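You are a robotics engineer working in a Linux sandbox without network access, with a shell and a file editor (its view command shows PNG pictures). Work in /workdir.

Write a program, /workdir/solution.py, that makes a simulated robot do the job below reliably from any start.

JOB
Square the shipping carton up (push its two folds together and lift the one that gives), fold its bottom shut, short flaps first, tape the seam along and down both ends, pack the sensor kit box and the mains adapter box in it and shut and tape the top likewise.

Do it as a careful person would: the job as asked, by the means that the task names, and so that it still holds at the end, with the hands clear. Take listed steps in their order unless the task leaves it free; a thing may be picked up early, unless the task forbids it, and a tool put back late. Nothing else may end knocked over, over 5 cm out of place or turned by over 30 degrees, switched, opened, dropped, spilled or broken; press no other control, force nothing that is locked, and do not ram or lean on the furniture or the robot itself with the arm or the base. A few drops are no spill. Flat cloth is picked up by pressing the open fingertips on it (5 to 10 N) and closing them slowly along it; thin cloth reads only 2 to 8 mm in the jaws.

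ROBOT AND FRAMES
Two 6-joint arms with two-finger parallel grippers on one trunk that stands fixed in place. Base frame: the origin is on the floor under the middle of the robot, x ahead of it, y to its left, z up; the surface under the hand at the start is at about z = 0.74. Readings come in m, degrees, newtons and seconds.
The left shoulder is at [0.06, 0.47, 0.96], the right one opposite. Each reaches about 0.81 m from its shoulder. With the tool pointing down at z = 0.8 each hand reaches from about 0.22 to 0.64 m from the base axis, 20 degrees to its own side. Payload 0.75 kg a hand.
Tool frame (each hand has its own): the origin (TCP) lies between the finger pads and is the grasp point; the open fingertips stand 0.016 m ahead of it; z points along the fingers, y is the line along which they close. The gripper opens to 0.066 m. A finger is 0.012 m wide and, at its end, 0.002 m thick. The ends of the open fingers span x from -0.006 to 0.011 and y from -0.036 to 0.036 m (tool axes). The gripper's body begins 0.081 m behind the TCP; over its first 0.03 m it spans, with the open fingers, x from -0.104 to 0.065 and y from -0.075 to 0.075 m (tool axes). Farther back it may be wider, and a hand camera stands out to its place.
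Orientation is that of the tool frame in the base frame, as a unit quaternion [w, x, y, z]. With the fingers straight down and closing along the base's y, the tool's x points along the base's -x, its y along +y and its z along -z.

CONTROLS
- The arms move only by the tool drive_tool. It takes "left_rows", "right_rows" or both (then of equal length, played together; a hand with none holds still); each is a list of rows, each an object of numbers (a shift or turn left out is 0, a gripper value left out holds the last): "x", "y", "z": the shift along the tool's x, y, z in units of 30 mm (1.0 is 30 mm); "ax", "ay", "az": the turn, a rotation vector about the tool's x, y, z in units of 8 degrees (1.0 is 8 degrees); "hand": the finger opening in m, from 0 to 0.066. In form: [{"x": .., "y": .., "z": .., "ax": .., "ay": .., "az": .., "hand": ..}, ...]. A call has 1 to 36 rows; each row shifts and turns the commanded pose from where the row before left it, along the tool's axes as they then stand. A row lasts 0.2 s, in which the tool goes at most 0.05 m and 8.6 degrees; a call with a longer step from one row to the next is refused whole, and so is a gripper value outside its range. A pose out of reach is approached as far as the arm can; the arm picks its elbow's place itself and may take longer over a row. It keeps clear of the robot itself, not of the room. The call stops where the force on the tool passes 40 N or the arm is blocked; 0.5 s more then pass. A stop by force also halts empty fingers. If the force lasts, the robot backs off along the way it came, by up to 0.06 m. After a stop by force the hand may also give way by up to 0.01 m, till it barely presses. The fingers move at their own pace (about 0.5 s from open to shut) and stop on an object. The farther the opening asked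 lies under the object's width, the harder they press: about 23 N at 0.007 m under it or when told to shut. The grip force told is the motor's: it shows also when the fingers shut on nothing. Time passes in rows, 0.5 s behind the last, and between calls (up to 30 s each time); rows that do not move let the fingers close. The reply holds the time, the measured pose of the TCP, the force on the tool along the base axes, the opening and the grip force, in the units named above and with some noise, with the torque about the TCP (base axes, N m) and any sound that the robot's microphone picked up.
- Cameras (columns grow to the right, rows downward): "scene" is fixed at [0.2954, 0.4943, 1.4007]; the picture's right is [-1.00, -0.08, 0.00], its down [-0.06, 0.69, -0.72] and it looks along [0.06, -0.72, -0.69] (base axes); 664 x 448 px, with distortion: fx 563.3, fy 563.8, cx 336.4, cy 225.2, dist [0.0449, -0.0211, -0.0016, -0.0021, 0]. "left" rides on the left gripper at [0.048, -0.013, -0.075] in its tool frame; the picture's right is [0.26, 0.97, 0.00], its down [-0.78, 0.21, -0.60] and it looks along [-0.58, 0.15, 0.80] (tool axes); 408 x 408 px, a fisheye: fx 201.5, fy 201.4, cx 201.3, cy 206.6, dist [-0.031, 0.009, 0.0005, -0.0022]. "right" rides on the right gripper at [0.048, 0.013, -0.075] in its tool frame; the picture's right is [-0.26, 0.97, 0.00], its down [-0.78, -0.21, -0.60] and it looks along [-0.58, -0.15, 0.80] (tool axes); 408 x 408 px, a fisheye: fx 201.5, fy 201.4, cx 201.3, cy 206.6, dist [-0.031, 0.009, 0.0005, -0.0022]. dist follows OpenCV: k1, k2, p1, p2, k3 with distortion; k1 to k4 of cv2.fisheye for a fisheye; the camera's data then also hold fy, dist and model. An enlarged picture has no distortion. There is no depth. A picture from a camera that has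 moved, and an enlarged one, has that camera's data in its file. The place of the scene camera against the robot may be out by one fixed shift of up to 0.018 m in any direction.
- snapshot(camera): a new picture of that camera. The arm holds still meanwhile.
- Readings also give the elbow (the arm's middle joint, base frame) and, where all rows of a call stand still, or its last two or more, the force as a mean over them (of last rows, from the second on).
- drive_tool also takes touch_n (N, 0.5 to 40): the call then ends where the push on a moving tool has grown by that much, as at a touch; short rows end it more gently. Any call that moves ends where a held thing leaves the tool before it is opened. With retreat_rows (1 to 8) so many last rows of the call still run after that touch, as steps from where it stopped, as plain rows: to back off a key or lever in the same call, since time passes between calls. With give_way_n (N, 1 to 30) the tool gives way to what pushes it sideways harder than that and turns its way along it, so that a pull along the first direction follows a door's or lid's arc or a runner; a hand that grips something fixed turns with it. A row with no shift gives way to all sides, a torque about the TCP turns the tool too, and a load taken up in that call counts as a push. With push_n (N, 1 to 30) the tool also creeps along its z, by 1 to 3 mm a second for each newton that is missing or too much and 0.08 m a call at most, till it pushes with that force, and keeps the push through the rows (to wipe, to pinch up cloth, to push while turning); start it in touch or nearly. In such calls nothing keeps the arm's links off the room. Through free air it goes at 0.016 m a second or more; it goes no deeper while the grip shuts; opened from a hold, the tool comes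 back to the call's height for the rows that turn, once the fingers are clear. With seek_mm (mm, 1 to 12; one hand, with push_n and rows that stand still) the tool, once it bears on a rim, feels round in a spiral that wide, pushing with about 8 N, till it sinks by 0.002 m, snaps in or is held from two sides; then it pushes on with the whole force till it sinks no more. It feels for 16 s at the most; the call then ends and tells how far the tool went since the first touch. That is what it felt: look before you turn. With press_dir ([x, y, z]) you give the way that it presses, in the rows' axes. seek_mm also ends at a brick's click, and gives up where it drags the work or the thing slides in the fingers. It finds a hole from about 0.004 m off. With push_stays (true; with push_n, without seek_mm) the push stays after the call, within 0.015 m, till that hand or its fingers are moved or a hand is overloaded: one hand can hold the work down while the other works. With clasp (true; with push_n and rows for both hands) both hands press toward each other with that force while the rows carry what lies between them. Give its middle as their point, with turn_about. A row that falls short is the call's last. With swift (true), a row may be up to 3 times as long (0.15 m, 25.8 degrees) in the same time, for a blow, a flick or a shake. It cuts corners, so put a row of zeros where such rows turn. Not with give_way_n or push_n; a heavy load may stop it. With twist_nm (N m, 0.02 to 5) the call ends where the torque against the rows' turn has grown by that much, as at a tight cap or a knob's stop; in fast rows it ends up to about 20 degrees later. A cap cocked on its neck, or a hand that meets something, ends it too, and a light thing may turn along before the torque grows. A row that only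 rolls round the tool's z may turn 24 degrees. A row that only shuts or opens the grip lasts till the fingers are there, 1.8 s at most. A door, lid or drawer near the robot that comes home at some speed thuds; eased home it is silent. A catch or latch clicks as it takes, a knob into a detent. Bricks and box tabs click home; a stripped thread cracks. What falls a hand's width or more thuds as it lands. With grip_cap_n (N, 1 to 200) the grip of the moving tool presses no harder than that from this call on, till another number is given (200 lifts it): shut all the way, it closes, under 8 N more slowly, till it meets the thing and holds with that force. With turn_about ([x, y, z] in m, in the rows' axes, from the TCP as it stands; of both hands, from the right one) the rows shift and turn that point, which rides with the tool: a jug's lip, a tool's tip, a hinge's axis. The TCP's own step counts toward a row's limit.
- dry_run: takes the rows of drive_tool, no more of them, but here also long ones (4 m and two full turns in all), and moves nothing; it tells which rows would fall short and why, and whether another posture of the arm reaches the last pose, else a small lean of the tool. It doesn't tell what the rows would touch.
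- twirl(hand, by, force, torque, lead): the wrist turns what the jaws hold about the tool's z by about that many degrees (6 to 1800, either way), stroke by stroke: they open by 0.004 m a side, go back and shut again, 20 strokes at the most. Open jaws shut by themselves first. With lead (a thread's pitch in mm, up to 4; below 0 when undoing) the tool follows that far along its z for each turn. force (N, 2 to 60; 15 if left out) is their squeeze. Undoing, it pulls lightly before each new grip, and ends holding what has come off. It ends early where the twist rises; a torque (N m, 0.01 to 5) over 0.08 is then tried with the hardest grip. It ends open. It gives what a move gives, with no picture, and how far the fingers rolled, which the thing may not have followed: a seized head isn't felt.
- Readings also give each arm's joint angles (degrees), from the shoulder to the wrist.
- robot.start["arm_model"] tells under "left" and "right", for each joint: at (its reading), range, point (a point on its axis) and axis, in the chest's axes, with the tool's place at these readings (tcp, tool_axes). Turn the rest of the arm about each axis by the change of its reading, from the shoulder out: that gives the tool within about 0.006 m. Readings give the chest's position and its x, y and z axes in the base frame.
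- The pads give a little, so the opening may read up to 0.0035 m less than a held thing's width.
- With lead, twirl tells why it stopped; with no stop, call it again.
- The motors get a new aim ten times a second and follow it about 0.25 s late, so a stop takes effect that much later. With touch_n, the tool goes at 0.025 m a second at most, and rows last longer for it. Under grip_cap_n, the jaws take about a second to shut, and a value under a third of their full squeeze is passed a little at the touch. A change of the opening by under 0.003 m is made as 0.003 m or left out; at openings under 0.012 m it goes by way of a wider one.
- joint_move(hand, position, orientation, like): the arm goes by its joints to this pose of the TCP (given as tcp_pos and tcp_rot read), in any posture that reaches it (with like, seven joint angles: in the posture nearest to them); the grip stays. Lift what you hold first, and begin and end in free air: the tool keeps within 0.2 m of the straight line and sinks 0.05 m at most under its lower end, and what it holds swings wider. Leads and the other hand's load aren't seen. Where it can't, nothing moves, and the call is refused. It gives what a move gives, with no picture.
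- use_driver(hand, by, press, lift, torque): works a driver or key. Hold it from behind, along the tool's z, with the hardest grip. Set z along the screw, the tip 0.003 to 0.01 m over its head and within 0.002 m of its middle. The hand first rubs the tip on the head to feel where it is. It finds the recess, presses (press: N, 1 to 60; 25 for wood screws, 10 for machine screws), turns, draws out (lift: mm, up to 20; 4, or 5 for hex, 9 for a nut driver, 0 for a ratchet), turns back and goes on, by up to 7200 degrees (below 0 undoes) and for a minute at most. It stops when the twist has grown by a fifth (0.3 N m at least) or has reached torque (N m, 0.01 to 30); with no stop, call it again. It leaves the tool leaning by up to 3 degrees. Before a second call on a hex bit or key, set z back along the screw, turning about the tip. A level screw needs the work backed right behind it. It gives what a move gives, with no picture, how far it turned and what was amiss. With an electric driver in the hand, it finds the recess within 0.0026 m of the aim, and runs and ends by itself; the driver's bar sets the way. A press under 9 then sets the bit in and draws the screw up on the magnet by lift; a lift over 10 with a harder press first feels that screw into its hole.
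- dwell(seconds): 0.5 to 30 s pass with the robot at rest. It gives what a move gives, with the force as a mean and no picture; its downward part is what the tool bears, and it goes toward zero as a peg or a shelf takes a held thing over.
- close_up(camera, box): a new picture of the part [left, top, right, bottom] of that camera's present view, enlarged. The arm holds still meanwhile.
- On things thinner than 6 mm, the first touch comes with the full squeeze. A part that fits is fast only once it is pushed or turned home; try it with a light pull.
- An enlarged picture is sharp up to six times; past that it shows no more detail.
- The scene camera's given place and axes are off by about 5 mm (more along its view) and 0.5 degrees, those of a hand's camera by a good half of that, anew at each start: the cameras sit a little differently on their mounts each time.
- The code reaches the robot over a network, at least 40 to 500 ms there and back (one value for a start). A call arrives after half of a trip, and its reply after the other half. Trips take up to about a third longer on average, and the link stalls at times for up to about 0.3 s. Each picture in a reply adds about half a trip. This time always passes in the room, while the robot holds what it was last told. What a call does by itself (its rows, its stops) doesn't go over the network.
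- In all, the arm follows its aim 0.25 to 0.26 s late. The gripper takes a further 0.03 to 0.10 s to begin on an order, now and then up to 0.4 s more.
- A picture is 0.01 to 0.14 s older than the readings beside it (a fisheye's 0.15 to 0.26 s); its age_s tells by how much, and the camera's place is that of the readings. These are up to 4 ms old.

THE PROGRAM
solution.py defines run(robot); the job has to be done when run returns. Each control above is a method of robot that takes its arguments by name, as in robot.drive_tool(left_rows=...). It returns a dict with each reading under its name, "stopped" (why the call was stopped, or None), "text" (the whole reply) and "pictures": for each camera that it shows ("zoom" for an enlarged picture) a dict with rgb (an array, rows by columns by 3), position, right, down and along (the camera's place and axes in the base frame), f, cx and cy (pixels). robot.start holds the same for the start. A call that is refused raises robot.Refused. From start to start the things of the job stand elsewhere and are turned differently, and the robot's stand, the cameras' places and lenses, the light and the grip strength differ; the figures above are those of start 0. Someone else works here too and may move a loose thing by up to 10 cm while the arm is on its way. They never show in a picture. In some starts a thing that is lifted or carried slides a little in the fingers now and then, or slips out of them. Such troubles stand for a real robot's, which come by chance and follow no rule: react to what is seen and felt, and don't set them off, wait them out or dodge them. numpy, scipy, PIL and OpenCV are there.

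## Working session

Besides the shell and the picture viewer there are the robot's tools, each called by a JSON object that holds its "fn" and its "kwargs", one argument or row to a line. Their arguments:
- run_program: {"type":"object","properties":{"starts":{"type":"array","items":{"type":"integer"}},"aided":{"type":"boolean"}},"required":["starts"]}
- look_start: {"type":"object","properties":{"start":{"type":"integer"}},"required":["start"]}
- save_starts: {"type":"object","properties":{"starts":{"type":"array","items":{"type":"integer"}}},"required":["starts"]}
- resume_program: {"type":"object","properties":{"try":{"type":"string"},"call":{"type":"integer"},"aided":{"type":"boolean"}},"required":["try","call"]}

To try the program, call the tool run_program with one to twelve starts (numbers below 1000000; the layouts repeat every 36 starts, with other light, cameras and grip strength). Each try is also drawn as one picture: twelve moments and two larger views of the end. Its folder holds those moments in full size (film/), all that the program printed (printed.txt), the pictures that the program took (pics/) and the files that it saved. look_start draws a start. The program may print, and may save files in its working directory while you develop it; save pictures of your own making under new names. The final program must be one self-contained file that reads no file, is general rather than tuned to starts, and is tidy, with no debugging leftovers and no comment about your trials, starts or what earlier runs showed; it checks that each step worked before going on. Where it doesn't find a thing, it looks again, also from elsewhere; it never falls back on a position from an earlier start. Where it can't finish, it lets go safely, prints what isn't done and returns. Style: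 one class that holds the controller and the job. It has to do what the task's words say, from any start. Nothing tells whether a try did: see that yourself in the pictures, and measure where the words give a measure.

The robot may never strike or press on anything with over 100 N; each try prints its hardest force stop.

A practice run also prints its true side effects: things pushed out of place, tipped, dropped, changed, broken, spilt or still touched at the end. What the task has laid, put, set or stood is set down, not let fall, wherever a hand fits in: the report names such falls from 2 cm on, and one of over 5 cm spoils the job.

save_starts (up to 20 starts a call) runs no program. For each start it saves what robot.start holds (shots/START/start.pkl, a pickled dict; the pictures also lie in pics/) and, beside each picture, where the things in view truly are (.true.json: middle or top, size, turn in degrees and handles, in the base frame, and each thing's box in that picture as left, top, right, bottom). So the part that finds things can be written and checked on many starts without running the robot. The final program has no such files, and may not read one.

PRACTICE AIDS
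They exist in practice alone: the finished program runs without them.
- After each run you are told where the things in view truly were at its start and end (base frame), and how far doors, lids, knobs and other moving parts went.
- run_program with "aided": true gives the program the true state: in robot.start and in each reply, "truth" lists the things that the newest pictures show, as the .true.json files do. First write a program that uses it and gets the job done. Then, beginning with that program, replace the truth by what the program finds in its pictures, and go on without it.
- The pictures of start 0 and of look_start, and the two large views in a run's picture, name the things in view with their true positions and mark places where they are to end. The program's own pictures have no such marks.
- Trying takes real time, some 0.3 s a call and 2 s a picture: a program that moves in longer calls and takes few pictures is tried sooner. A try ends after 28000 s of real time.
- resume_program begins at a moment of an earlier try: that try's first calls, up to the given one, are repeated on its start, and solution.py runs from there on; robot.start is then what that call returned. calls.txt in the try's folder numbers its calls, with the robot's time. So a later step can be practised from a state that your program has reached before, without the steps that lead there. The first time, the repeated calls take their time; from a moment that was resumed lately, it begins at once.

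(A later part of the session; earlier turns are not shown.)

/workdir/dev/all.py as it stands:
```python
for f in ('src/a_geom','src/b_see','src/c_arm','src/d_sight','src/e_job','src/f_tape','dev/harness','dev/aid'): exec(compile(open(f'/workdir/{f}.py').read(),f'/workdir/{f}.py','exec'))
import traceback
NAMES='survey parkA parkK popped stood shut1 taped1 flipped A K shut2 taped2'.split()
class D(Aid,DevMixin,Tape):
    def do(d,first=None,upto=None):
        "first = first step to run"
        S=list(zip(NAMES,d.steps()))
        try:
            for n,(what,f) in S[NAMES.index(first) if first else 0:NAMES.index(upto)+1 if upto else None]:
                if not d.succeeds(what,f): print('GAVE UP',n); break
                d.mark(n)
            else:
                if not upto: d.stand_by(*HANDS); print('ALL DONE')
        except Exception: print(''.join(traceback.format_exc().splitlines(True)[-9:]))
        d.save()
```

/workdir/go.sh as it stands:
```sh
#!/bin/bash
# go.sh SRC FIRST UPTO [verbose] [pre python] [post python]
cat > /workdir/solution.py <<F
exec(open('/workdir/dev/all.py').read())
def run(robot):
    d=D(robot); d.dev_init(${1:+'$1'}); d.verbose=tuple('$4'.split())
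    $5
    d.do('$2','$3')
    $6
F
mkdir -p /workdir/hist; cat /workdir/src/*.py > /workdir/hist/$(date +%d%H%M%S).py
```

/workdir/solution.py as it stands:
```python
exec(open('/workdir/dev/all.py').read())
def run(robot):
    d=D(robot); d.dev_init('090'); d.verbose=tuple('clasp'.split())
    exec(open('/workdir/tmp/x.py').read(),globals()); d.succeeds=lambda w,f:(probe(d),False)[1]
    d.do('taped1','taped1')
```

```bash
cd /workdir && cat src/f_tape.py dev/aid.py
```

```text
class Tape(Job):
    # ---- taping

    def gun_choice(self, centre, yaw):
        G = turn(2, yaw)
        options = [("right", [(centre + G @ GRASP + Z * up, turn(2, skew) @ G @ GUN_TOOL) for up in (0.07, 0, 0.1)],
                    0.9 ** abs(skew)) for skew in (0, 3, -3, 6, -6, 9, -9)]
        return self.choose(options, [GUN, "handle", "table", "load"], 0.06)

    def hold_gun(self, offset, axes):
        self.gun_in_hand = offset, axes
        self.hold("right", GUN, offset, axes, GUN_BALLS)
        self.working_point["right"] = offset + axes @ ROLLER

    def see_gun_in_hand(self):
        """Measure how the gun sits in the fingers."""
        view = dict(self.look("right"), slopes=np.zeros((6, 12)))
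        (p, R), (offset, axes) = self.pose("right"), self.gun_in_hand

        def held(v):
            spin = axes @ rotation(np.radians(v[3:]))
            return offset + axes @ (v[:3] + GRASP) - spin @ GRASP, spin

        values, quality = self.locate([view], lambda v: gun_shape(p + R @ held(v)[0], R @ held(v)[1]),
                                      np.zeros(6), (0.006, 0.001, 0.004, 1.5, 6, 1.5))
        if 'DRAW' in globals(): print('   in hand', values * (1000, 1000, 1000, 1, 1, 1), round(quality, 2))
        if quality > 0.5:
            self.hold_gun(*held(values))

    def take_gun(self):
        for _ in range(4):
            self.approach(self.gun_choice(*self.things[GUN]), grip=0.06)
            if self.recheck(GUN, [self.look("right")]) < 0.02:
                break
        self.note("pick " + GUN)
        hand, way = self.gun_choice(*self.things[GUN])[:2]
        require(hand, "the tape gun lies out of reach")
        self.go(0.015, right=blend(way[0], way[1], 0.6))
        self.settle("right")
        self.go(0.01, right=way[1])
        self.settle("right")
        self.grip(right=0)
        if abs(self.opening("right") - 0.0215) > 0.004:
            self.release("right", 0.06)
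            raise Trouble("the grip on the tape gun missed")
        self.hold_gun(-GUN_TOOL.T @ GRASP, GUN_TOOL.T)
        self.gun_home = self.gun_home or self.things[GUN]
        del self.solids[GUN], self.solids["handle"]
        self.go(0.015, right=way[2])

    def return_gun(self):
        """Lay the gun back. Its head droops in the fingers, and is turned level again as it meets the table."""
        centre, yaw = self.gun_home
        hand, way, bend, score = self.gun_choice(centre, yaw)
        self.approach((hand, way and way[::-1], bend, score))
        self.note("gun over")
        self.go(0.008, right=way[1], push={"right": -2 * Z})
        self.release("right", 0.06)
        self.note_place(GUN, (*centre[:2], yaw))
        self.gun_home = None
        self.go(0.015, right=way[0], push={"right": np.zeros(3)})

    def roller_at(self, along, up, lean):
        """The right hand's pose with the roller's axle at a place over the seam and the handle leaning ahead."""
        t, w = self.carton[1].T[:2]
        offset, axes = self.gun_in_hand
        tool = rotation(w * np.radians(lean)) @ np.column_stack([-Z, -t, w]) @ axes.T
        return self.spot(along, 0, up) - tool @ (offset + axes @ ROLLER), tool

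    def holding_choice(self):
        """A way for the left hand to press both long flaps down, then to move aside and hold the carton by its rim."""
        yaw = self.place[2] + 180
        ways = [[tips_at(self.spot(along, across, HIGH_HINGE + SKIN + up), aim(yaw + swing, pitch))
                 for along, across, up, swing, pitch in ((0.01, 0, 0.08, 0, first), (0.01, 0, 0.04, 0, first), (0.01, 0, 0, 0, first),
                                                         (0.01, 0, 0.03, 0, first), (0.07, -0.03, 0.048, 0, first),
                                                         (0.055, -0.052, 0.033, -48, 45), (0.055, -0.052, 0, -48, 45),
                                                         (0.055, -0.06, 0.05, -48, 45))] for first in (50, 57, 44)]
        return self.on_carton("left", ways, 0.06, [1, 0.9, 0.8])

    def taping_choice(self):
        return self.on_carton("right", [[self.roller_at(*stage[:3]) for stage in TAPE_ON + TAPE_OFF + TAPE_CLEAR]], 0.02)

    def taping_place(self):
        """The place and turn of the carton at which both arms can best tape it."""
        start, best = self.place.copy(), (0, None)
        sagged = GUN_TOOL.T @ turn(1, 10)
        self.gun_in_hand = -sagged @ GRASP, sagged
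        for yaw, y, x in product((127, 122, 132), (-0.155, -0.135, -0.175), self.station() + vec(0, 0.025, -0.025)):
            self.place_carton(self.stance, x, y, yaw)
            score = min(self.taping_choice()[3], self.holding_choice()[3], 8)
            if score > best[0]:
                score = min(score, *(choice[3] for choice in self.carry_choices(start, self.place, 0.01)))
                if 'DRAW' in globals(): print('   station', self.place, round(score, 1))
                best = max(best, (score, (x, y, yaw)), key=lambda option: option[0])
            if best[0] >= 8:
                break
        self.place_carton(self.stance, *start)
        if best[1] is None:
            raise Trouble("no room to tape the carton")
        return best[1]

    def roll(self, stages):
        """Take the roller through its stages. While the tape hangs on the carton, only a lost gun ends this."""
        t, bend = self.carton[1][:, 0], np.sign(self.target["right"][4])
        for along, up, lean, ahead, upward in stages:
            for change in (0, -2, 2, -4, 4, -7, 7):
                try:
                    self.go(0.006, right=self.roller_at(along, up, lean + change), push={"right": ahead * t + upward * Z})
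                    break
                except Trouble:
                    require(not self.has_lost("right"), "the tape gun has slipped out")
                    if self.inverse("right", self.roller_at(along, up, lean + change), bend) is not None:
                        break
            self.note(f"roll {along} {up} {lean} {change}")

    def lay_strip(self):
        """Lay one strip up the right end, along the seam and down the left end; tells whether it is in one piece."""
        self.approach(self.taping_choice(), exactly=False)
        hold = self.approach(self.holding_choice(), grip=0.06)["left"]
        self.go(0.01, left=hold[1])
        self.go(0.008, left=hold[2], push={"left": -10 * Z})
        self.place_carton(self.stance, *self.place, near=90, far=90)
        self.note("held")
        self.see_gun_in_hand()
        self.roll(TAPE_ON[:1])
        self.settle("right")
        self.roll(TAPE_ON[1:4])
        self.heard = ""
        self.roll(TAPE_ON[4:])
        self.go(0.015, left=hold[3], push={"left": np.zeros(3)})
        self.go(0.015, {"left": 0}, left=hold[4:6])
        self.go(0.008, left=hold[6], push={"left": -11 * Z})
        self.roll(TAPE_OFF)
        self.mark('laid')
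        return "snap" not in self.heard

    def cut(self):
        """Lean the gun back onto its blade and draw it away; the roll is heard if the tape still hangs on."""
        for more in (0, 3, 6):
            self.roll([(along, up, lean - more, *push) for along, up, lean, *push in TAPE_CUT])
            self.heard = ""
            self.roll(TAPE_CLEAR[:1])
            if "rip" not in self.heard.rpartition("snap")[2]:
                break
        self.roll(TAPE_CLEAR[1:])
        self.shift(0.015, left=Z * 0.05)

    def shows_tape(self, views):
        """Whether the tape's colour lies on both long flaps all along the seam, and down both ends."""
        seam = [(along, HIGH_HINGE + SKIN, across) for along in np.linspace(-0.09, 0.09, 5) for across in (-0.008, 0.008)]
        ends = [(side * (LONG + SKIN), up, 0) for side in (-1, 1) for up in (0.035, 0.02)]
        points = np.array([[self.spot(along, across, up) for across in (on, -0.05, 0.05)] for along, up, on in seam + ends])
        amber = [tints(view, points)[..., 2] @ (1, -0.5, -0.5) * in_sight(view, points[:, 0]) for view in views]
        if 'DRAW' in globals(): print('   tape', np.max(amber, 0).round(2))
        return np.max(amber, 0).min() > 0.12

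    def tape(self):
        self.carry(self.taping_place())
        self.mark('carried')
        self.take_gun()
        whole = self.lay_strip()
        self.cut()
        self.return_gun()
        views = self.see_carton()
        require(whole, "the tape was cut short")
        require(min(self.flaps["near"], self.flaps["far"]) > 68 and self.shows_tape(views), "the tape doesn't lie right")
        self.place_carton(self.stance, *self.place, near=90, far=90)

    # ---- the job

    def recover(self):
        """After a mishap, get both hands free and empty, and see how things stand."""
        lost = {h: thing["name"] for h, thing in self.held.items() if self.has_lost(h)}
        for hand in lost:
            self.release(hand)
        self.back_off()
        for hand, thing in list(self.held.items()):
            if thing["name"] == GUN:
                self.return_gun()
            else:
                self.put_on_deck(hand)
        for name in lost.values():
            self.find(name)
        if self.stance in ("inverted", "upright"):
            self.see_carton()

    def succeeds(self, what, step):
        for attempt in range(5):
            try:
                if attempt:
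                    self.recover()
                step()
                return True
            except Trouble as trouble:
                print(f"Could not {what}: {trouble}.")
                self.note("trouble")
        with suppress(Trouble):
            self.recover()
        return False

    def steps(self):
        return [("look over the table", self.survey),
                (f"set the {ADAPTER} aside", partial(self.park, ADAPTER)),
                (f"set the {KIT} aside", partial(self.park, KIT)),
                ("square the carton up", self.square_up),
                ("stand it on its top", self.stand_up),
                ("fold its bottom shut", self.shut_bottom),
                ("tape its bottom", self.tape),
                ("turn it over", self.turn_over),
                (f"pack the {ADAPTER}", partial(self.pack, ADAPTER)),
                (f"pack the {KIT}", partial(self.pack, KIT)),
                ("fold its top shut", self.shut_top),
                ("tape its top", self.tape)]

    def work(self):
        steps = self.steps()
        while steps and self.succeeds(*steps[0]):
            self.mark(steps[0][0])
            del steps[0]
        for hand in HANDS:
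            with suppress(Trouble):
                self.stand_by(hand)
        print("Not done: " + "; ".join(what for what, _ in steps) + "." if steps else "The carton is packed and taped.")
class Aid:
    verbose=()
    use_truth=True
    def note(s,tag):
        if tag.startswith('pick '): print('  ',s.err(tag[5:])); return
        if tag=='trouble': print('   at call',s._n,s.state['time_s'],[l.split(', in ')[1].split()[0] for l in traceback.format_exc().split('\n') if ', in ' in l][1:]); return
        if tag=='pack': print('  ',s.err(PACK),s.things[PACK][0][:2],round(s.things[PACK][1])); return
        if not any(tag.startswith(v) for v in s.verbose): return
        if tag.startswith('gun'): s.call('snapshot',camera='scene'); g=s.T('red tape gun'); print(tag,g['centre'],g['handles'],g['yaw'],g['tilt'],s.state['right_force']); return
        if tag.startswith('roll'): return s.true_roller(tag)
        s.fl(tag); print('      ',*[f"{h[0]} dp={((s.pose(h)[0]-s.goal(h)[0])*1000).round()} F={np.round(s.state[h+'_force'])} w={s.opening(h)}" for h in HANDS])
        if tag.startswith('lower'): b=s._truth[tag[6:]]; print('    box',((vec(*b['centre'])-s.carton[0])@s.carton[1]*1000).round(),b['tilt'])
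    def true_carton(s,stance=None,T=None,near=None):
        T=T or s._truth; stance=stance or s.stance; near=s.place[2] if near is None else near
        g=lambda k,f='centre':np.array(T['shipping carton '+k][f])
        t=g('left wall')-g('right wall'); c=(g('left wall')+g('right wall'))/2; yaw=bearing(t)
        swap=abs(wrap(yaw-near))>90; yaw=near+wrap(yaw-near,180)
        part='top' if stance=='upright' else 'bottom'
        a={k:float(T.get(f'shipping carton {k} {part} flap',{}).get('now',np.nan)) for k in('left','right','front','back')}
        front=(g('back wall')-c)@heading(yaw+90)<0 if stance!='lying' else True
        b=g('back wall')-c; sh=np.degrees(np.arcsin(np.clip(b@heading(yaw)/WIDE,-1,1)))*(-1 if front else 1)
        return vec(c[0],c[1],yaw,sh,a['right' if swap else 'left'],a['left' if swap else 'right'],a['front' if front else 'back'],a['back' if front else 'front'])
    def seen(s,values,quality,guess):
        q=np.round(quality if len(quality)<4 else [len(quality),max(quality)],2)
        try: t=s.true_carton()
        except KeyError: print(f'[{s._n}] {s.stance[:3]}',values.round(3)[:2],values[2:].round().astype(int),q); return
        k=vec(1000,1000,1,1,1,1,1,1); I=lambda v:' '.join(f'{x:.0f}' for x in v)
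        print(f'[{s._n}] {s.stance[:3]} true {I(t*k)} | guess {I(((guess-t)*k)[:3])} | fit {I((values-t)*k)}',q)
        s._views[-1]['carton']=(s.stance,guess,t)
    def true_roller(s,tag=''):
        s.call('snapshot',camera='scene'); g=s.T('red tape gun'); H=vec(*g['handles'][0]); p,R=s.pose('right'); G=R@s.gun_in_hand[1]
        a=G@unit((0.0933,0.0172,0)); b=unit(vec(*g['centre'])-H); G2=rotation(np.cross(a,b))@G
        r=H+G2@ROLLER; nom=p+R@s.working_point['right']; c,y=s.tbox(); C=turn(2,s.place[2]+wrap(y-s.place[2],180))
        print(f'[{s._n}]',tag,'true',((r-c)@C*1000).round(),'read',((nom-s.carton[0])@s.carton[1]*1000).round(),'F',np.round(vec(*s.state['right_force'])@C),'carton',((c-s.carton[0])@C*1000).round(),round(wrap(y-s.place[2],180)))
```

```bash
cd /workdir && ./go.sh "" "" "" "roll" && cat solution.py
```

```text
exec(open('/workdir/dev/all.py').read())
def run(robot):
    d=D(robot); d.dev_init(); d.verbose=tuple('roll'.split())
    
    d.do('','')
    
```

{"fn": "run_program", "kwargs": {
  "starts": [0,1,3,7,12,17,24,30],
  "aided": true
}}

```text
start 0: the program ran to its end; ended at 518 s after 312 calls; force stops 0; side effects: pk node is still touched; pk adapter is still touched; picture: runs/094_start0/film.png
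truly, at the start (base frame, m): shipping carton middle [0.322, -0.133, 0.742], turned -80.0 degrees; sensor kit box middle [0.477, 0.026, 0.76], turned 50.0 degrees; shipping carton inside top [0.278, -0.141, 0.818], turned -80.0 degrees; mains adapter box middle [0.329, 0.071, 0.76], turned -134.0 degrees; shipping carton back top flap middle [0.435, -0.266, 0.751], turned to 0.0 degrees (shut 90.0, open 0.0); shipping carton back wall middle [0.348, -0.281, 0.751], turned to 178.0 degrees (shut 90.0, open 0.0); shipping carton back bottom flap middle [0.26, -0.296, 0.751], turned to 0.0 degrees (shut 90.0, open 0.0); red tape gun middle [0.502, -0.491, 0.769], turned 17.0 degrees; blue patch lead middle [0.313, 0.172, 0.743]; shipping carton front top flap middle [0.41, -0.118, 0.742], turned to 0.0 degrees (shut 90.0, open 0.0); shipping carton left wall middle [0.317, -0.104, 0.748], turned to 2.0 degrees (shut 90.0, open 0.0); blue patch plug middle [0.422, 0.148, 0.746], turned -90.0 degrees; shipping carton left bottom flap middle [0.233, -0.118, 0.748], turned to 0.0 degrees (shut 90.0, open 0.0); shipping carton left top flap middle [0.401, -0.089, 0.748], turned to 0.0 degrees (shut 90.0, open 0.0); blue patch plug middle [0.422, 0.196, 0.746], turned -90.0 degrees; shipping carton front bottom flap middle [0.235, -0.148, 0.742], turned to 0.0 degrees (shut 90.0, open 0.0)
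truly, at the end (base frame, m): shipping carton middle [0.398, -0.003, 0.866], turned -91.0 degrees; sensor kit box middle [0.096, -0.024, 0.853], turned 60.0 degrees; shipping carton inside top [0.475, -0.004, 0.911], turned -91.0 degrees; mains adapter box middle [0.1, 0.079, 0.853], turned -150.0 degrees; shipping carton front bottom flap middle [0.4, -0.003, 0.955], turned to 3.2 degrees (shut 90.0, open 0.0); shipping carton right bottom flap middle [0.475, -0.076, 0.912], turned to 92.5 degrees (shut 90.0, open 0.0); shipping carton left bottom flap middle [0.475, 0.061, 0.912], turned to 91.4 degrees (shut 90.0, open 0.0); shipping carton right wall middle [0.472, -0.114, 0.866], turned to 87.4 degrees (shut 90.0, open 0.0); shipping carton left wall middle [0.477, 0.099, 0.866], turned to 87.4 degrees (shut 90.0, open 0.0); shipping carton back bottom flap middle [0.531, -0.012, 0.95], turned to 31.8 degrees (shut 90.0, open 0.0); shipping carton back wall middle [0.551, -0.013, 0.866], turned to 92.6 degrees (shut 90.0, open 0.0); shipping carton right top flap middle [0.472, -0.114, 0.782], turned to 0.1 degrees (shut 90.0, open 0.0); shipping carton left top flap middle [0.477, 0.099, 0.782], turned to -0.0 degrees (shut 90.0, open 0.0); shipping carton front top flap middle [0.398, -0.003, 0.778], turned to 0.7 degrees (shut 90.0, open 0.0); blue patch plug middle [0.421, 0.142, 0.746], turned -80.0 degrees; blue patch plug middle [0.422, 0.196, 0.746], turned -89.0 degrees
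truly, parts that move: shipping carton back top flap turns from 90 (shut) to 0 (open) degrees: 0 at the start, 0 to 3.2 on the way, 1.2 at the end; shipping carton back wall turns from 90 (shut) to 0 (open) degrees: 178 at the start, 47.7 to 178 on the way, 92.6 at the end; shipping carton back bottom flap turns from 90 (shut) to 0 (open) degrees: 0 at the start, -1.5 to 36.4 on the way, 31.8 at the end; shipping carton front top flap turns from 90 (shut) to 0 (open) degrees: 0 at the start, -5.5 to 1.3 on the way, 0.7 at the end; shipping carton left wall turns from 90 (shut) to 0 (open) degrees: 2 at the start, 2 to 132.3 on the way, 87.4 at the end; shipping carton left bottom flap turns from 90 (shut) to 0 (open) degrees: 0 at the start, 0 to 172 on the way, 91.4 at the end; shipping carton left top flap turns from 90 (shut) to 0 (open) degrees: 0 at the start, 0 to 0 on the way, -0 at the end; shipping carton front bottom flap turns from 90 (shut) to 0 (open) degrees: 0 at the start, -3.3 to 4 on the way, 3.2 at the end
 0.333   -0.2023 -80.3767] 0.64
   flat c err [-2.  5.] -0.3 [ 0.333  -0.2023] -80
   recheck flat carton [  0.3893  -0.0388 -89.0234] 0.62
   flat c err [-2.  4.] 0.0 [ 0.3893 -0.0388] -89
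== MARK lined call 80 t=132.3 real=135
[110] lyi true 398 -29 92 16 0 -0 0 0 | guess -9 20 -1 | fit -4 1 -1 1 -2 -1 -0 -1 [0.7]
== MARK popped call 110 t=180.9 real=216
[125] inv true 383 -2 96 8 0 -0 0 0 | guess 7 2 -6 | fit -7 5 -1 -0 2 -1 1 -1 [0.66 0.28]
== MARK stood call 125 t=229.2 real=275
[145] inv true 385 3 96 3 106 107 -1 -1 | guess -9 0 -0 | fit -4 2 -1 -1 -1 -2 4 -3 [0.67 0.64]
== MARK short call 145 t=258.9 real=302
[163] inv true 481 -28 94 2 96 96 1 31 | guess -100 33 1 | fit -2 3 -2 1 6 16 3 -36 [44.    0.54]
Could not fold its bottom shut: a long flap doesn't stay in.
   at call 163 287.8 ['shut_bottom', 'require']
[167] inv true 481 -28 94 2 96 96 1 31 | guess -2 3 -2 | fit 0 1 -1 1 -1 21 1 -26 [0.61 0.61]
[181] inv true 394 -1 91 2 92 93 1 31 | guess -5 1 -1 | fit -2 3 -0 0 -2 21 4 -22 [0.65 0.35]
[199] inv true 448 -8 90 2 92 93 2 31 | guess -56 10 1 | fit -3 3 -1 -0 -3 21 4 -20 [12.    0.56]
Could not fold its bottom shut: a long flap doesn't stay in.
   at call 199 346.4 ['shut_bottom', 'require']
[203] inv true 448 -8 90 2 92 93 2 31 | guess -3 3 -1 | fit -1 1 -0 1 -1 14 3 -2 [0.68 0.68]
[218] inv true 396 -3 91 2 92 93 2 31 | guess -7 3 -1 | fit -1 3 -0 -0 -3 7 2 -3 [0.68 0.35]
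[237] inv true 426 -5 89 3 92 92 3 36 | guess -31 6 2 | fit 4 3 -1 -2 -0 -2 2 -12 [12.    0.59]
Could not fold its bottom shut: a long flap doesn't stay in.
   at call 237 405.1 ['shut_bottom', 'require']
[241] inv true 426 -5 89 3 92 92 3 36 | guess 4 3 -1 | fit 1 2 -1 -0 -2 -2 3 -2 [0.68 0.68]
[255] inv true 394 -2 92 2 91 92 3 36 | guess -4 2 -2 | fit 5 1 -1 0 -3 -4 -1 -2 [0.67 0.68]
[272] inv true 461 -6 88 2 91 92 3 31 | guess -62 6 3 | fit 1 2 1 -1 1 -3 1 -2 [12.    0.58]
Could not fold its bottom shut: a long flap doesn't stay in.
   at call 272 459.0 ['shut_bottom', 'require']
[276] inv true 461 -6 88 2 91 92 3 31 | guess 1 2 1 | fit 2 2 -0 0 -1 -3 2 -2 [0.7 0.7]
[290] inv true 394 -1 91 2 91 92 3 31 | guess -4 1 -1 | fit 0 3 -0 0 -2 -3 1 -3 [0.69 0.39]
[308] inv true 474 -8 89 3 91 92 3 32 | guess -81 10 2 | fit -6 -1 -1 -1 -2 -4 3 -1 [12.    0.53]
Could not fold its bottom shut: a long flap doesn't stay in.
   at call 308 514.2 ['shut_bottom', 'require']
[312] inv true 474 -8 89 3 91 92 3 32 | guess -6 -1 -1 | fit 0 1 -1 -0 -1 -3 5 -2 [0.67 0.67]
GAVE UP shut1

start 1: the program ran to its end; ended at 1356 s after 789 calls; force stops 1, the hardest at 40 N; side effects: none; picture: runs/094_start1/film.png
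truly, at the start (base frame, m): sensor kit box middle [0.577, 0.056, 0.76], turned 149.0 degrees; shipping carton inside top [0.36, -0.11, 0.818], turned -115.0 degrees; mains adapter box middle [0.334, 0.047, 0.76], turned 2.0 degrees; shipping carton back wall middle [0.337, -0.264, 0.751], turned to 178.0 degrees (shut 90.0, open 0.0); shipping carton left wall middle [0.414, -0.102, 0.748], turned to 2.0 degrees (shut 90.0, open 0.0); shipping carton back bottom flap middle [0.257, -0.227, 0.751], turned to 0.0 degrees (shut 90.0, open 0.0); shipping carton front bottom flap middle [0.32, -0.091, 0.742], turned to 0.0 degrees (shut 90.0, open 0.0); shipping carton back top flap middle [0.417, -0.302, 0.751], turned to 0.0 degrees (shut 90.0, open 0.0); shipping carton front top flap middle [0.481, -0.167, 0.742], turned to 0.0 degrees (shut 90.0, open 0.0); shipping carton left bottom flap middle [0.337, -0.065, 0.748], turned to 0.0 degrees (shut 90.0, open 0.0); shipping carton left top flap middle [0.49, -0.138, 0.748], turned to 0.0 degrees (shut 90.0, open 0.0); burnt power module middle [0.34, 0.84, 0.749], turned -84.0 degrees; red tape gun middle [0.473, -0.444, 0.769], turned 22.0 degrees; long thumb nut middle [0.34, 0.956, 0.797], turned -90.0 degrees; green patch plug middle [0.422, 0.454, 0.746], turned -90.0 degrees; green patch lead middle [0.313, 0.43, 0.743]
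truly, at the end (base frame, m): shipping carton left top flap middle [0.356, -0.099, 0.837], turned to 93.3 degrees (shut 90.0, open 0.0); shipping carton right top flap middle [0.435, -0.212, 0.839], turned to 90.0 degrees (shut 90.0, open 0.0); shipping carton back top flap middle [0.366, -0.181, 0.843], turned to 90.0 degrees (shut 90.0, open 0.0); shipping carton left wall middle [0.332, -0.07, 0.792], turned to 87.6 degrees (shut 90.0, open 0.0); shipping carton right wall middle [0.459, -0.242, 0.792], turned to 87.6 degrees (shut 90.0, open 0.0); shipping carton front top flap middle [0.425, -0.13, 0.843], turned to 90.3 degrees (shut 90.0, open 0.0); shipping carton back wall middle [0.336, -0.204, 0.792], turned to 92.4 degrees (shut 90.0, open 0.0); red tape gun middle [0.478, -0.455, 0.769], turned 19.0 degrees; blue patch lead middle [0.313, 0.222, 0.743]; blue patch plug middle [0.422, 0.198, 0.746], turned -90.0 degrees; blue patch plug middle [0.422, 0.246, 0.746], turned -90.0 degrees; carton leaflet middle [0.778, -0.225, 0.873], turned -87.0 degrees
truly, parts that move: shipping carton back wall turns from 90 (shut) to 0 (open) degrees: 178 at the start, 46.5 to 178 on the way, 92.4 at the end; shipping carton left wall turns from 90 (shut) to 0 (open) degrees: 2 at the start, 2 to 133.5 on the way, 87.6 at the end; shipping carton back bottom flap turns from 90 (shut) to 0 (open) degrees: 0 at the start, -1.4 to 90.4 on the way, 90 at the end; shipping carton front bottom flap turns from 90 (shut) to 0 (open) degrees: 0 at the start, -1.4 to 90.4 on the way, 90 at the end; shipping carton back top flap turns from 90 (shut) to 0 (open) degrees: 0 at the start, -54.5 to 90.7 on the way, 90 at the end; shipping carton front top flap turns from 90 (shut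) to 0 (open) degrees: 0 at the start, -58.3 to 90.3 on the way, 90.3 at the end; shipping carton left bottom flap turns from 90 (shut) to 0 (open) degrees: 0 at the start, 0 to 172 on the way, 89.7 at the end; shipping carton left top flap turns from 90 (shut) to 0 (open) degrees: 0 at the start, 0 to 172 on the way, 93.3 at the end
 -7.] carton [ 2.  1. -0.] -1
[735] roll -0.105 0.07 -15 0 true [-95.   4.  72.] read [-94.  -0.  73.] F [-4. -6. -4.] carton [ 2.  1. -0.] -1
[737] roll -0.095 0.0648 -10 0 true [-84.   6.  69.] read [-88.   1.  69.] F [-3. -6.  3.] carton [ 2.  1. -0.] -1
[739] roll -0.06 0.0648 0 0 true [-45.   8.  69.] read [-50.   5.  68.] F [-3. -5.  5.] carton [ 2.  1. -0.] -1
[741] roll -0.02 0.0648 15 0 true [-14.   9.  70.] read [-23.   3.  68.] F [-7.  2.  5.] carton [ 2.  1. -0.] -1
[746] roll 0.07 0.0648 28 0 true [78. 13. 68.] read [74.  4. 66.] F [-4.  3.  5.] carton [ 2.  1. -0.] -1
[748] roll 0.097 0.0648 38 0 true [99. 12. 68.] read [98.  5. 63.] F [-6.  3.  3.] carton [ 2.  1. -0.] -1
[750] roll 0.111 0.065 46 0 true [130.  24.  49.] read [121.  12.  50.] F [-8.  5. -4.] carton [ 2.  1. -0.] -1
[752] roll 0.1218 0.054 53 0 true [131.  21.  40.] read [122.  10.  41.] F [-9.  6. -4.] carton [ 1.  1. -0.] -1
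[754] roll 0.1213 0.047 58 0 true [125.  21.  32.] read [109.   9.  39.] F [-5.  7. -4.] carton [ 1.  1. -0.] -1
[756] roll 0.1213 0.035 62 0 true [125.  20.  18.] read [109.   7.  28.] F [-5.  6. -4.] carton [ 1.  1. -0.] -1
[758] roll 0.1213 0.016 62 0 true [125.  16.  -1.] read [109.   6.   8.] F [ 1.  3. -2.] carton [ 0.  1. -0.] -1
== MARK laid call 758 t=1296.0 real=1548
[760] roll 0.1213 0.007 62 0 true [124.  18.  -8.] read [109.   6.  -0.] F [ 2.  2. -3.] carton [ 0.  1. -0.] -1
[762] roll 0.1213 0.008 52 0 true [125.  18. -11.] read [108.   8.  -2.] F [10. -7. -6.] carton [ 0.  1. -0.] -1
  !![763] heard: snap
[764] roll 0.1213 0.009 44 0 true [124.  22.  -6.] read [106.  11.  -0.] F [10. -6. -5.] carton [ 0.  1. -0.] -1
[766] roll 0.1213 0.009 37 0 true [130.  20.  -3.] read [110.   9.   3.] F [ 8. -6. -4.] carton [ 0.  1. -0.] -1
[768] roll 0.155 0.014 38 0 true [177.  22.   1.] read [161.  12.   6.] F [-7.  7. -5.] carton [ 0.  1. -0.] -1
[770] roll 0.15 0.09 25 0 true [180.  20.  80.] read [160.  10.  83.] F [ 6. -6. -4.] carton [ 0.  1. -0.] -1
[773] roll -0.08 0.11 0 0 true [-59.  12. 115.] read [-73.   5. 112.] F [ 2.  6. -8.] carton [ 0.  1. -0.] -1
[785] upr true 396 -156 126 -2 93 90 90 90 | guess 1 -1 1 | fit -2 2 1 2 -3 0 1 -1 [0.54 0.55]
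   tape [ 0.51  0.53  0.55  0.6   0.59  0.61  0.57  0.57  0.57  0.55  0.57  0.58  0.44 -0.01]
Could not tape its top: the tape doesn't lie right.
   at call 785 1354.5 ['tape', 'require']
[789] upr true 396 -156 126 -2 93 90 90 90 | guess -2 2 1 | fit 5 -3 1 0 -4 -0 -0 -4 [0.6 0.6]
GAVE UP taped2

start 3: the program ran to its end; ended at 1004 s after 490 calls; force stops 0; side effects: pk node is still touched; pk adapter is still touched; picture: runs/094_start3/film.png
truly, at the start (base frame, m): shipping carton middle [0.315, -0.06, 0.742], turned -62.0 degrees; sensor kit box middle [0.423, 0.161, 0.76], turned -7.0 degrees; shipping carton inside top [0.276, -0.08, 0.818], turned -62.0 degrees; mains adapter box middle [0.566, 0.133, 0.76], turned -2.0 degrees; blue patch plug middle [0.422, 0.248, 0.746], turned -90.0 degrees; shipping carton back wall middle [0.385, -0.192, 0.751], turned to 178.0 degrees (shut 90.0, open 0.0); shipping carton back bottom flap middle [0.306, -0.234, 0.751], turned to 0.0 degrees (shut 90.0, open 0.0); blue patch lead middle [0.313, 0.272, 0.743]; shipping carton front bottom flap middle [0.237, -0.101, 0.742], turned to 0.0 degrees (shut 90.0, open 0.0); blue patch plug middle [0.422, 0.296, 0.746], turned -90.0 degrees; shipping carton left wall middle [0.301, -0.033, 0.748], turned to 2.0 degrees (shut 90.0, open 0.0); shipping carton left bottom flap middle [0.226, -0.073, 0.748], turned to 0.0 degrees (shut 90.0, open 0.0); shipping carton back top flap middle [0.464, -0.151, 0.751], turned to 0.0 degrees (shut 90.0, open 0.0); shipping carton front top flap middle [0.394, -0.018, 0.742], turned to 0.0 degrees (shut 90.0, open 0.0); shipping carton left top flap middle [0.376, 0.007, 0.748], turned to 0.0 degrees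 (shut 90.0, open 0.0); black patch plug middle [0.422, 0.352, 0.746], turned -90.0 degrees
truly, at the end (base frame, m): sensor kit box middle [0.085, -0.023, 0.853], turned -93.0 degrees; mains adapter box middle [0.094, 0.081, 0.853], turned -61.0 degrees; shipping carton back bottom flap middle [0.43, -0.245, 0.87], turned to 42.1 degrees (shut 90.0, open 0.0); shipping carton back wall middle [0.507, -0.262, 0.895], turned to 92.6 degrees (shut 90.0, open 0.0); shipping carton right wall middle [0.486, -0.363, 0.819], turned to 87.4 degrees (shut 90.0, open 0.0); shipping carton back top flap middle [0.594, -0.28, 0.9], turned to -6.5 degrees (shut 90.0, open 0.0); shipping carton front bottom flap middle [0.425, -0.238, 0.756], turned to 21.6 degrees (shut 90.0, open 0.0); shipping carton left wall middle [0.53, -0.154, 0.819], turned to 87.4 degrees (shut 90.0, open 0.0); shipping carton right top flap middle [0.569, -0.381, 0.818], turned to 0.7 degrees (shut 90.0, open 0.0); red tape gun middle [0.475, -0.499, 0.769], turned 15.0 degrees; shipping carton left top flap middle [0.613, -0.173, 0.819], turned to 1.0 degrees (shut 90.0, open 0.0); blue patch lead middle [0.313, 0.272, 0.743]; blue patch plug middle [0.421, 0.237, 0.746], turned -94.0 degrees; blue patch plug middle [0.423, 0.303, 0.746], turned -89.0 degrees; black patch lead middle [0.313, 0.376, 0.743]
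truly, parts that move: shipping carton back wall turns from 90 (shut) to 0 (open) degrees: 178 at the start, 55.2 to 178 on the way, 92.6 at the end; shipping carton back bottom flap turns from 90 (shut) to 0 (open) degrees: 0 at the start, -1.5 to 90.5 on the way, 42.1 at the end; shipping carton front bottom flap turns from 90 (shut) to 0 (open) degrees: 0 at the start, -1.5 to 49.5 on the way, 21.6 at the end; shipping carton left wall turns from 90 (shut) to 0 (open) degrees: 2 at the start, 2 to 124.8 on the way, 87.4 at the end; shipping carton left bottom flap turns from 90 (shut) to 0 (open) degrees: 0 at the start, 0 to 172 on the way, 92.9 at the end; shipping carton back top flap turns from 90 (shut) to 0 (open) degrees: 0 at the start, -21.6 to 7.6 on the way, -6.5 at the end; shipping carton front top flap turns from 90 (shut) to 0 (open) degrees: 0 at the start, -6.4 to 7.8 on the way, 1.1 at the end; shipping carton left top flap turns from 90 (shut) to 0 (open) degrees: 0 at the start, 0 to 1.4 on the way, 1 at the end
   1. 116.] F [  8.  -1. -10.] carton [  3.   1. -16.] 80
  !![421] left hand out of reach, approached as far as the arm can: row 8 (row 8: the arm can't take that pose from this posture; short by 0.003 m and 1.0 degrees)
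Could not tape its bottom: can't find the carton.
   at call 431 820.0 ['tape', 'see_carton']
[439] inv true 333 -23 230 -15 95 94 42 22 | guess 0 3 -80 | fit -104 106 -76 19 20 18 54 66 [150.     0.44]
   station [  0.39   -0.155 127.   ] 0.0
   station [  0.415  -0.155 127.   ] 0.0
   station [  0.365  -0.155 127.   ] 0.1
   station [  0.39   -0.175 127.   ] 0.1
   station [  0.415  -0.175 127.   ] 0.1
   station [  0.365  -0.175 127.   ] 1.1
   station [  0.39   -0.155 132.   ] 3.5
   station [  0.365  -0.155 132.   ] 8
[455] inv true 508 -258 258 -3 93 93 22 42 | guess -143 104 -126 | fit -380 434 -78 6 22 19 77 46 [150.     0.44]
  !![456] left hand out of reach, approached as far as the arm can: row 8 (row 8: the arm would meet the robot's body; short by 0.018 m and 3.0 degrees)
Could not tape its bottom: no hand can reach.
   at call 457 906.0 ['tape', 'carry', 'clasp', 'approach']
  !![458] left hand out of reach, approached as far as the arm can: row 1 (row 1: the arm would meet the robot's body; short by 0.014 m and 1.0 degrees)
  !![459] left hand out of reach, approached as far as the arm can: row 1 (row 1: the arm would meet the robot's body; short by 0.009 m and 0.0 degrees)
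  !![461] left hand out of reach, approached as far as the arm can: row 1 (row 1: the arm would meet the robot's body; short by 0.004 m and 4.0 degrees)
  !![466] left hand out of reach, approached as far as the arm can: row 7 (row 7: the arm is stretched; short by 0.018 m and 1.0 degrees)
Could not tape its bottom: can't find the carton.
   at call 470 935.4 ['recover', 'see_carton']
  !![471] left hand out of reach, approached as far as the arm can: row 11 (row 11: the arm would meet the robot's body; short by 0.02 m and 2.0 degrees)
Could not tape its bottom: can't find the carton.
   at call 480 972.0 ['recover', 'see_carton']
  !![481] left hand out of reach, approached as far as the arm can: row 11 (row 11: the arm would meet the robot's body; short by 0.019 m and 2.0 degrees)
  !![486] left hand out of reach, approached as far as the arm can: row 8 (row 8: the arm would meet the other arm; short by 0.028 m and 2.0 degrees)
[490] inv true 508 -258 258 -3 93 93 22 42 | guess -380 434 -78 | fit -437 387 -76 6 22 19 77 46 [22.    0.76]
GAVE UP taped1

start 7: the program ran to its end; ended at 548 s after 316 calls; force stops 0; side effects: pk node is still touched; pk adapter is still touched; picture: runs/094_start7/film.png
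truly, at the start (base frame, m): sensor kit box middle [0.593, 0.103, 0.76], turned -71.0 degrees; shipping carton inside top [0.399, -0.103, 0.818], turned -101.0 degrees; mains adapter box middle [0.626, -0.127, 0.76], turned -15.0 degrees; shipping carton back wall middle [0.414, -0.259, 0.751], turned to 178.0 degrees (shut 90.0, open 0.0); shipping carton right wall middle [0.408, -0.288, 0.744], turned to 2.0 degrees (shut 90.0, open 0.0); shipping carton back bottom flap middle [0.327, -0.241, 0.751], turned to 0.0 degrees (shut 90.0, open 0.0); shipping carton right bottom flap middle [0.325, -0.272, 0.744], turned to -0.0 degrees (shut 90.0, open 0.0); shipping carton back top flap middle [0.501, -0.276, 0.751], turned to 0.0 degrees (shut 90.0, open 0.0); shipping carton right top flap middle [0.491, -0.305, 0.744], turned to -0.0 degrees (shut 90.0, open 0.0); shipping carton front bottom flap middle [0.356, -0.094, 0.742], turned to 0.0 degrees (shut 90.0, open 0.0); shipping carton left wall middle [0.449, -0.082, 0.748], turned to 2.0 degrees (shut 90.0, open 0.0); blue patch lead middle [0.363, 0.222, 0.743]; shipping carton left bottom flap middle [0.366, -0.065, 0.748], turned to 0.0 degrees (shut 90.0, open 0.0); shipping carton front top flap middle [0.53, -0.129, 0.742], turned to 0.0 degrees (shut 90.0, open 0.0); blue patch plug middle [0.472, 0.198, 0.746], turned -90.0 degrees; shipping carton left top flap middle [0.532, -0.099, 0.748], turned to 0.0 degrees (shut 90.0, open 0.0)
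truly, at the end (base frame, m): shipping carton middle [0.409, 0.005, 0.866], turned -106.0 degrees; sensor kit box middle [0.085, -0.023, 0.853], turned -151.0 degrees; shipping carton inside top [0.483, -0.016, 0.911], turned -106.0 degrees; mains adapter box middle [0.104, 0.068, 0.853], turned 59.0 degrees; shipping carton front bottom flap middle [0.408, 0.005, 0.955], turned to -1.3 degrees (shut 90.0, open 0.0); shipping carton right bottom flap middle [0.465, -0.085, 0.912], turned to 91.3 degrees (shut 90.0, open 0.0); shipping carton left bottom flap middle [0.499, 0.048, 0.912], turned to 91.2 degrees (shut 90.0, open 0.0); shipping carton right wall middle [0.453, -0.122, 0.866], turned to 87.4 degrees (shut 90.0, open 0.0); shipping carton back bottom flap middle [0.533, -0.037, 0.947], turned to 37.6 degrees (shut 90.0, open 0.0); shipping carton left wall middle [0.511, 0.084, 0.866], turned to 87.4 degrees (shut 90.0, open 0.0); shipping carton right top flap middle [0.453, -0.122, 0.782], turned to 0.1 degrees (shut 90.0, open 0.0); shipping carton back wall middle [0.555, -0.043, 0.866], turned to 92.6 degrees (shut 90.0, open 0.0); shipping carton left top flap middle [0.511, 0.084, 0.782], turned to 0.0 degrees (shut 90.0, open 0.0); shipping carton front top flap middle [0.409, 0.005, 0.778], turned to 0.3 degrees (shut 90.0, open 0.0); blue patch lead middle [0.363, 0.222, 0.743]; blue patch plug middle [0.472, 0.198, 0.746], turned -90.0 degrees
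truly, parts that move: shipping carton back wall turns from 90 (shut) to 0 (open) degrees: 178 at the start, 49.7 to 178 on the way, 92.6 at the end; shipping carton right wall turns from 90 (shut) to 0 (open) degrees: 2 at the start, 2 to 130.3 on the way, 87.4 at the end; shipping carton back bottom flap turns from 90 (shut) to 0 (open) degrees: 0 at the start, -1.5 to 71.2 on the way, 37.6 at the end; shipping carton right bottom flap turns from 90 (shut) to 0 (open) degrees: -0 at the start, -0 to 172 on the way, 91.3 at the end; shipping carton back top flap turns from 90 (shut) to 0 (open) degrees: 0 at the start, 0 to 5.5 on the way, 0.9 at the end; shipping carton right top flap turns from 90 (shut) to 0 (open) degrees: -0 at the start, -0 to 0.1 on the way, 0.1 at the end; shipping carton front bottom flap turns from 90 (shut) to 0 (open) degrees: 0 at the start, -11.8 to 2.7 on the way, -1.3 at the end; shipping carton left wall turns from 90 (shut) to 0 (open) degrees: 2 at the start, 2 to 130.3 on the way, 87.4 at the end
7.2942] 0.63
   flat c err [9. 7.] 0.1 [ 0.407  -0.1803] -87
   recheck flat carton [  0.387   -0.032  -90.6531] 0.62
   flat c err [ 2. 10.] 1.3 [ 0.387 -0.032] -91
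== MARK lined call 88 t=152.7 real=161
[121] lyi true 384 -20 87 18 0 0 0 0 | guess 3 18 2 | fit -3 6 -0 -0 -1 2 6 -2 [0.69]
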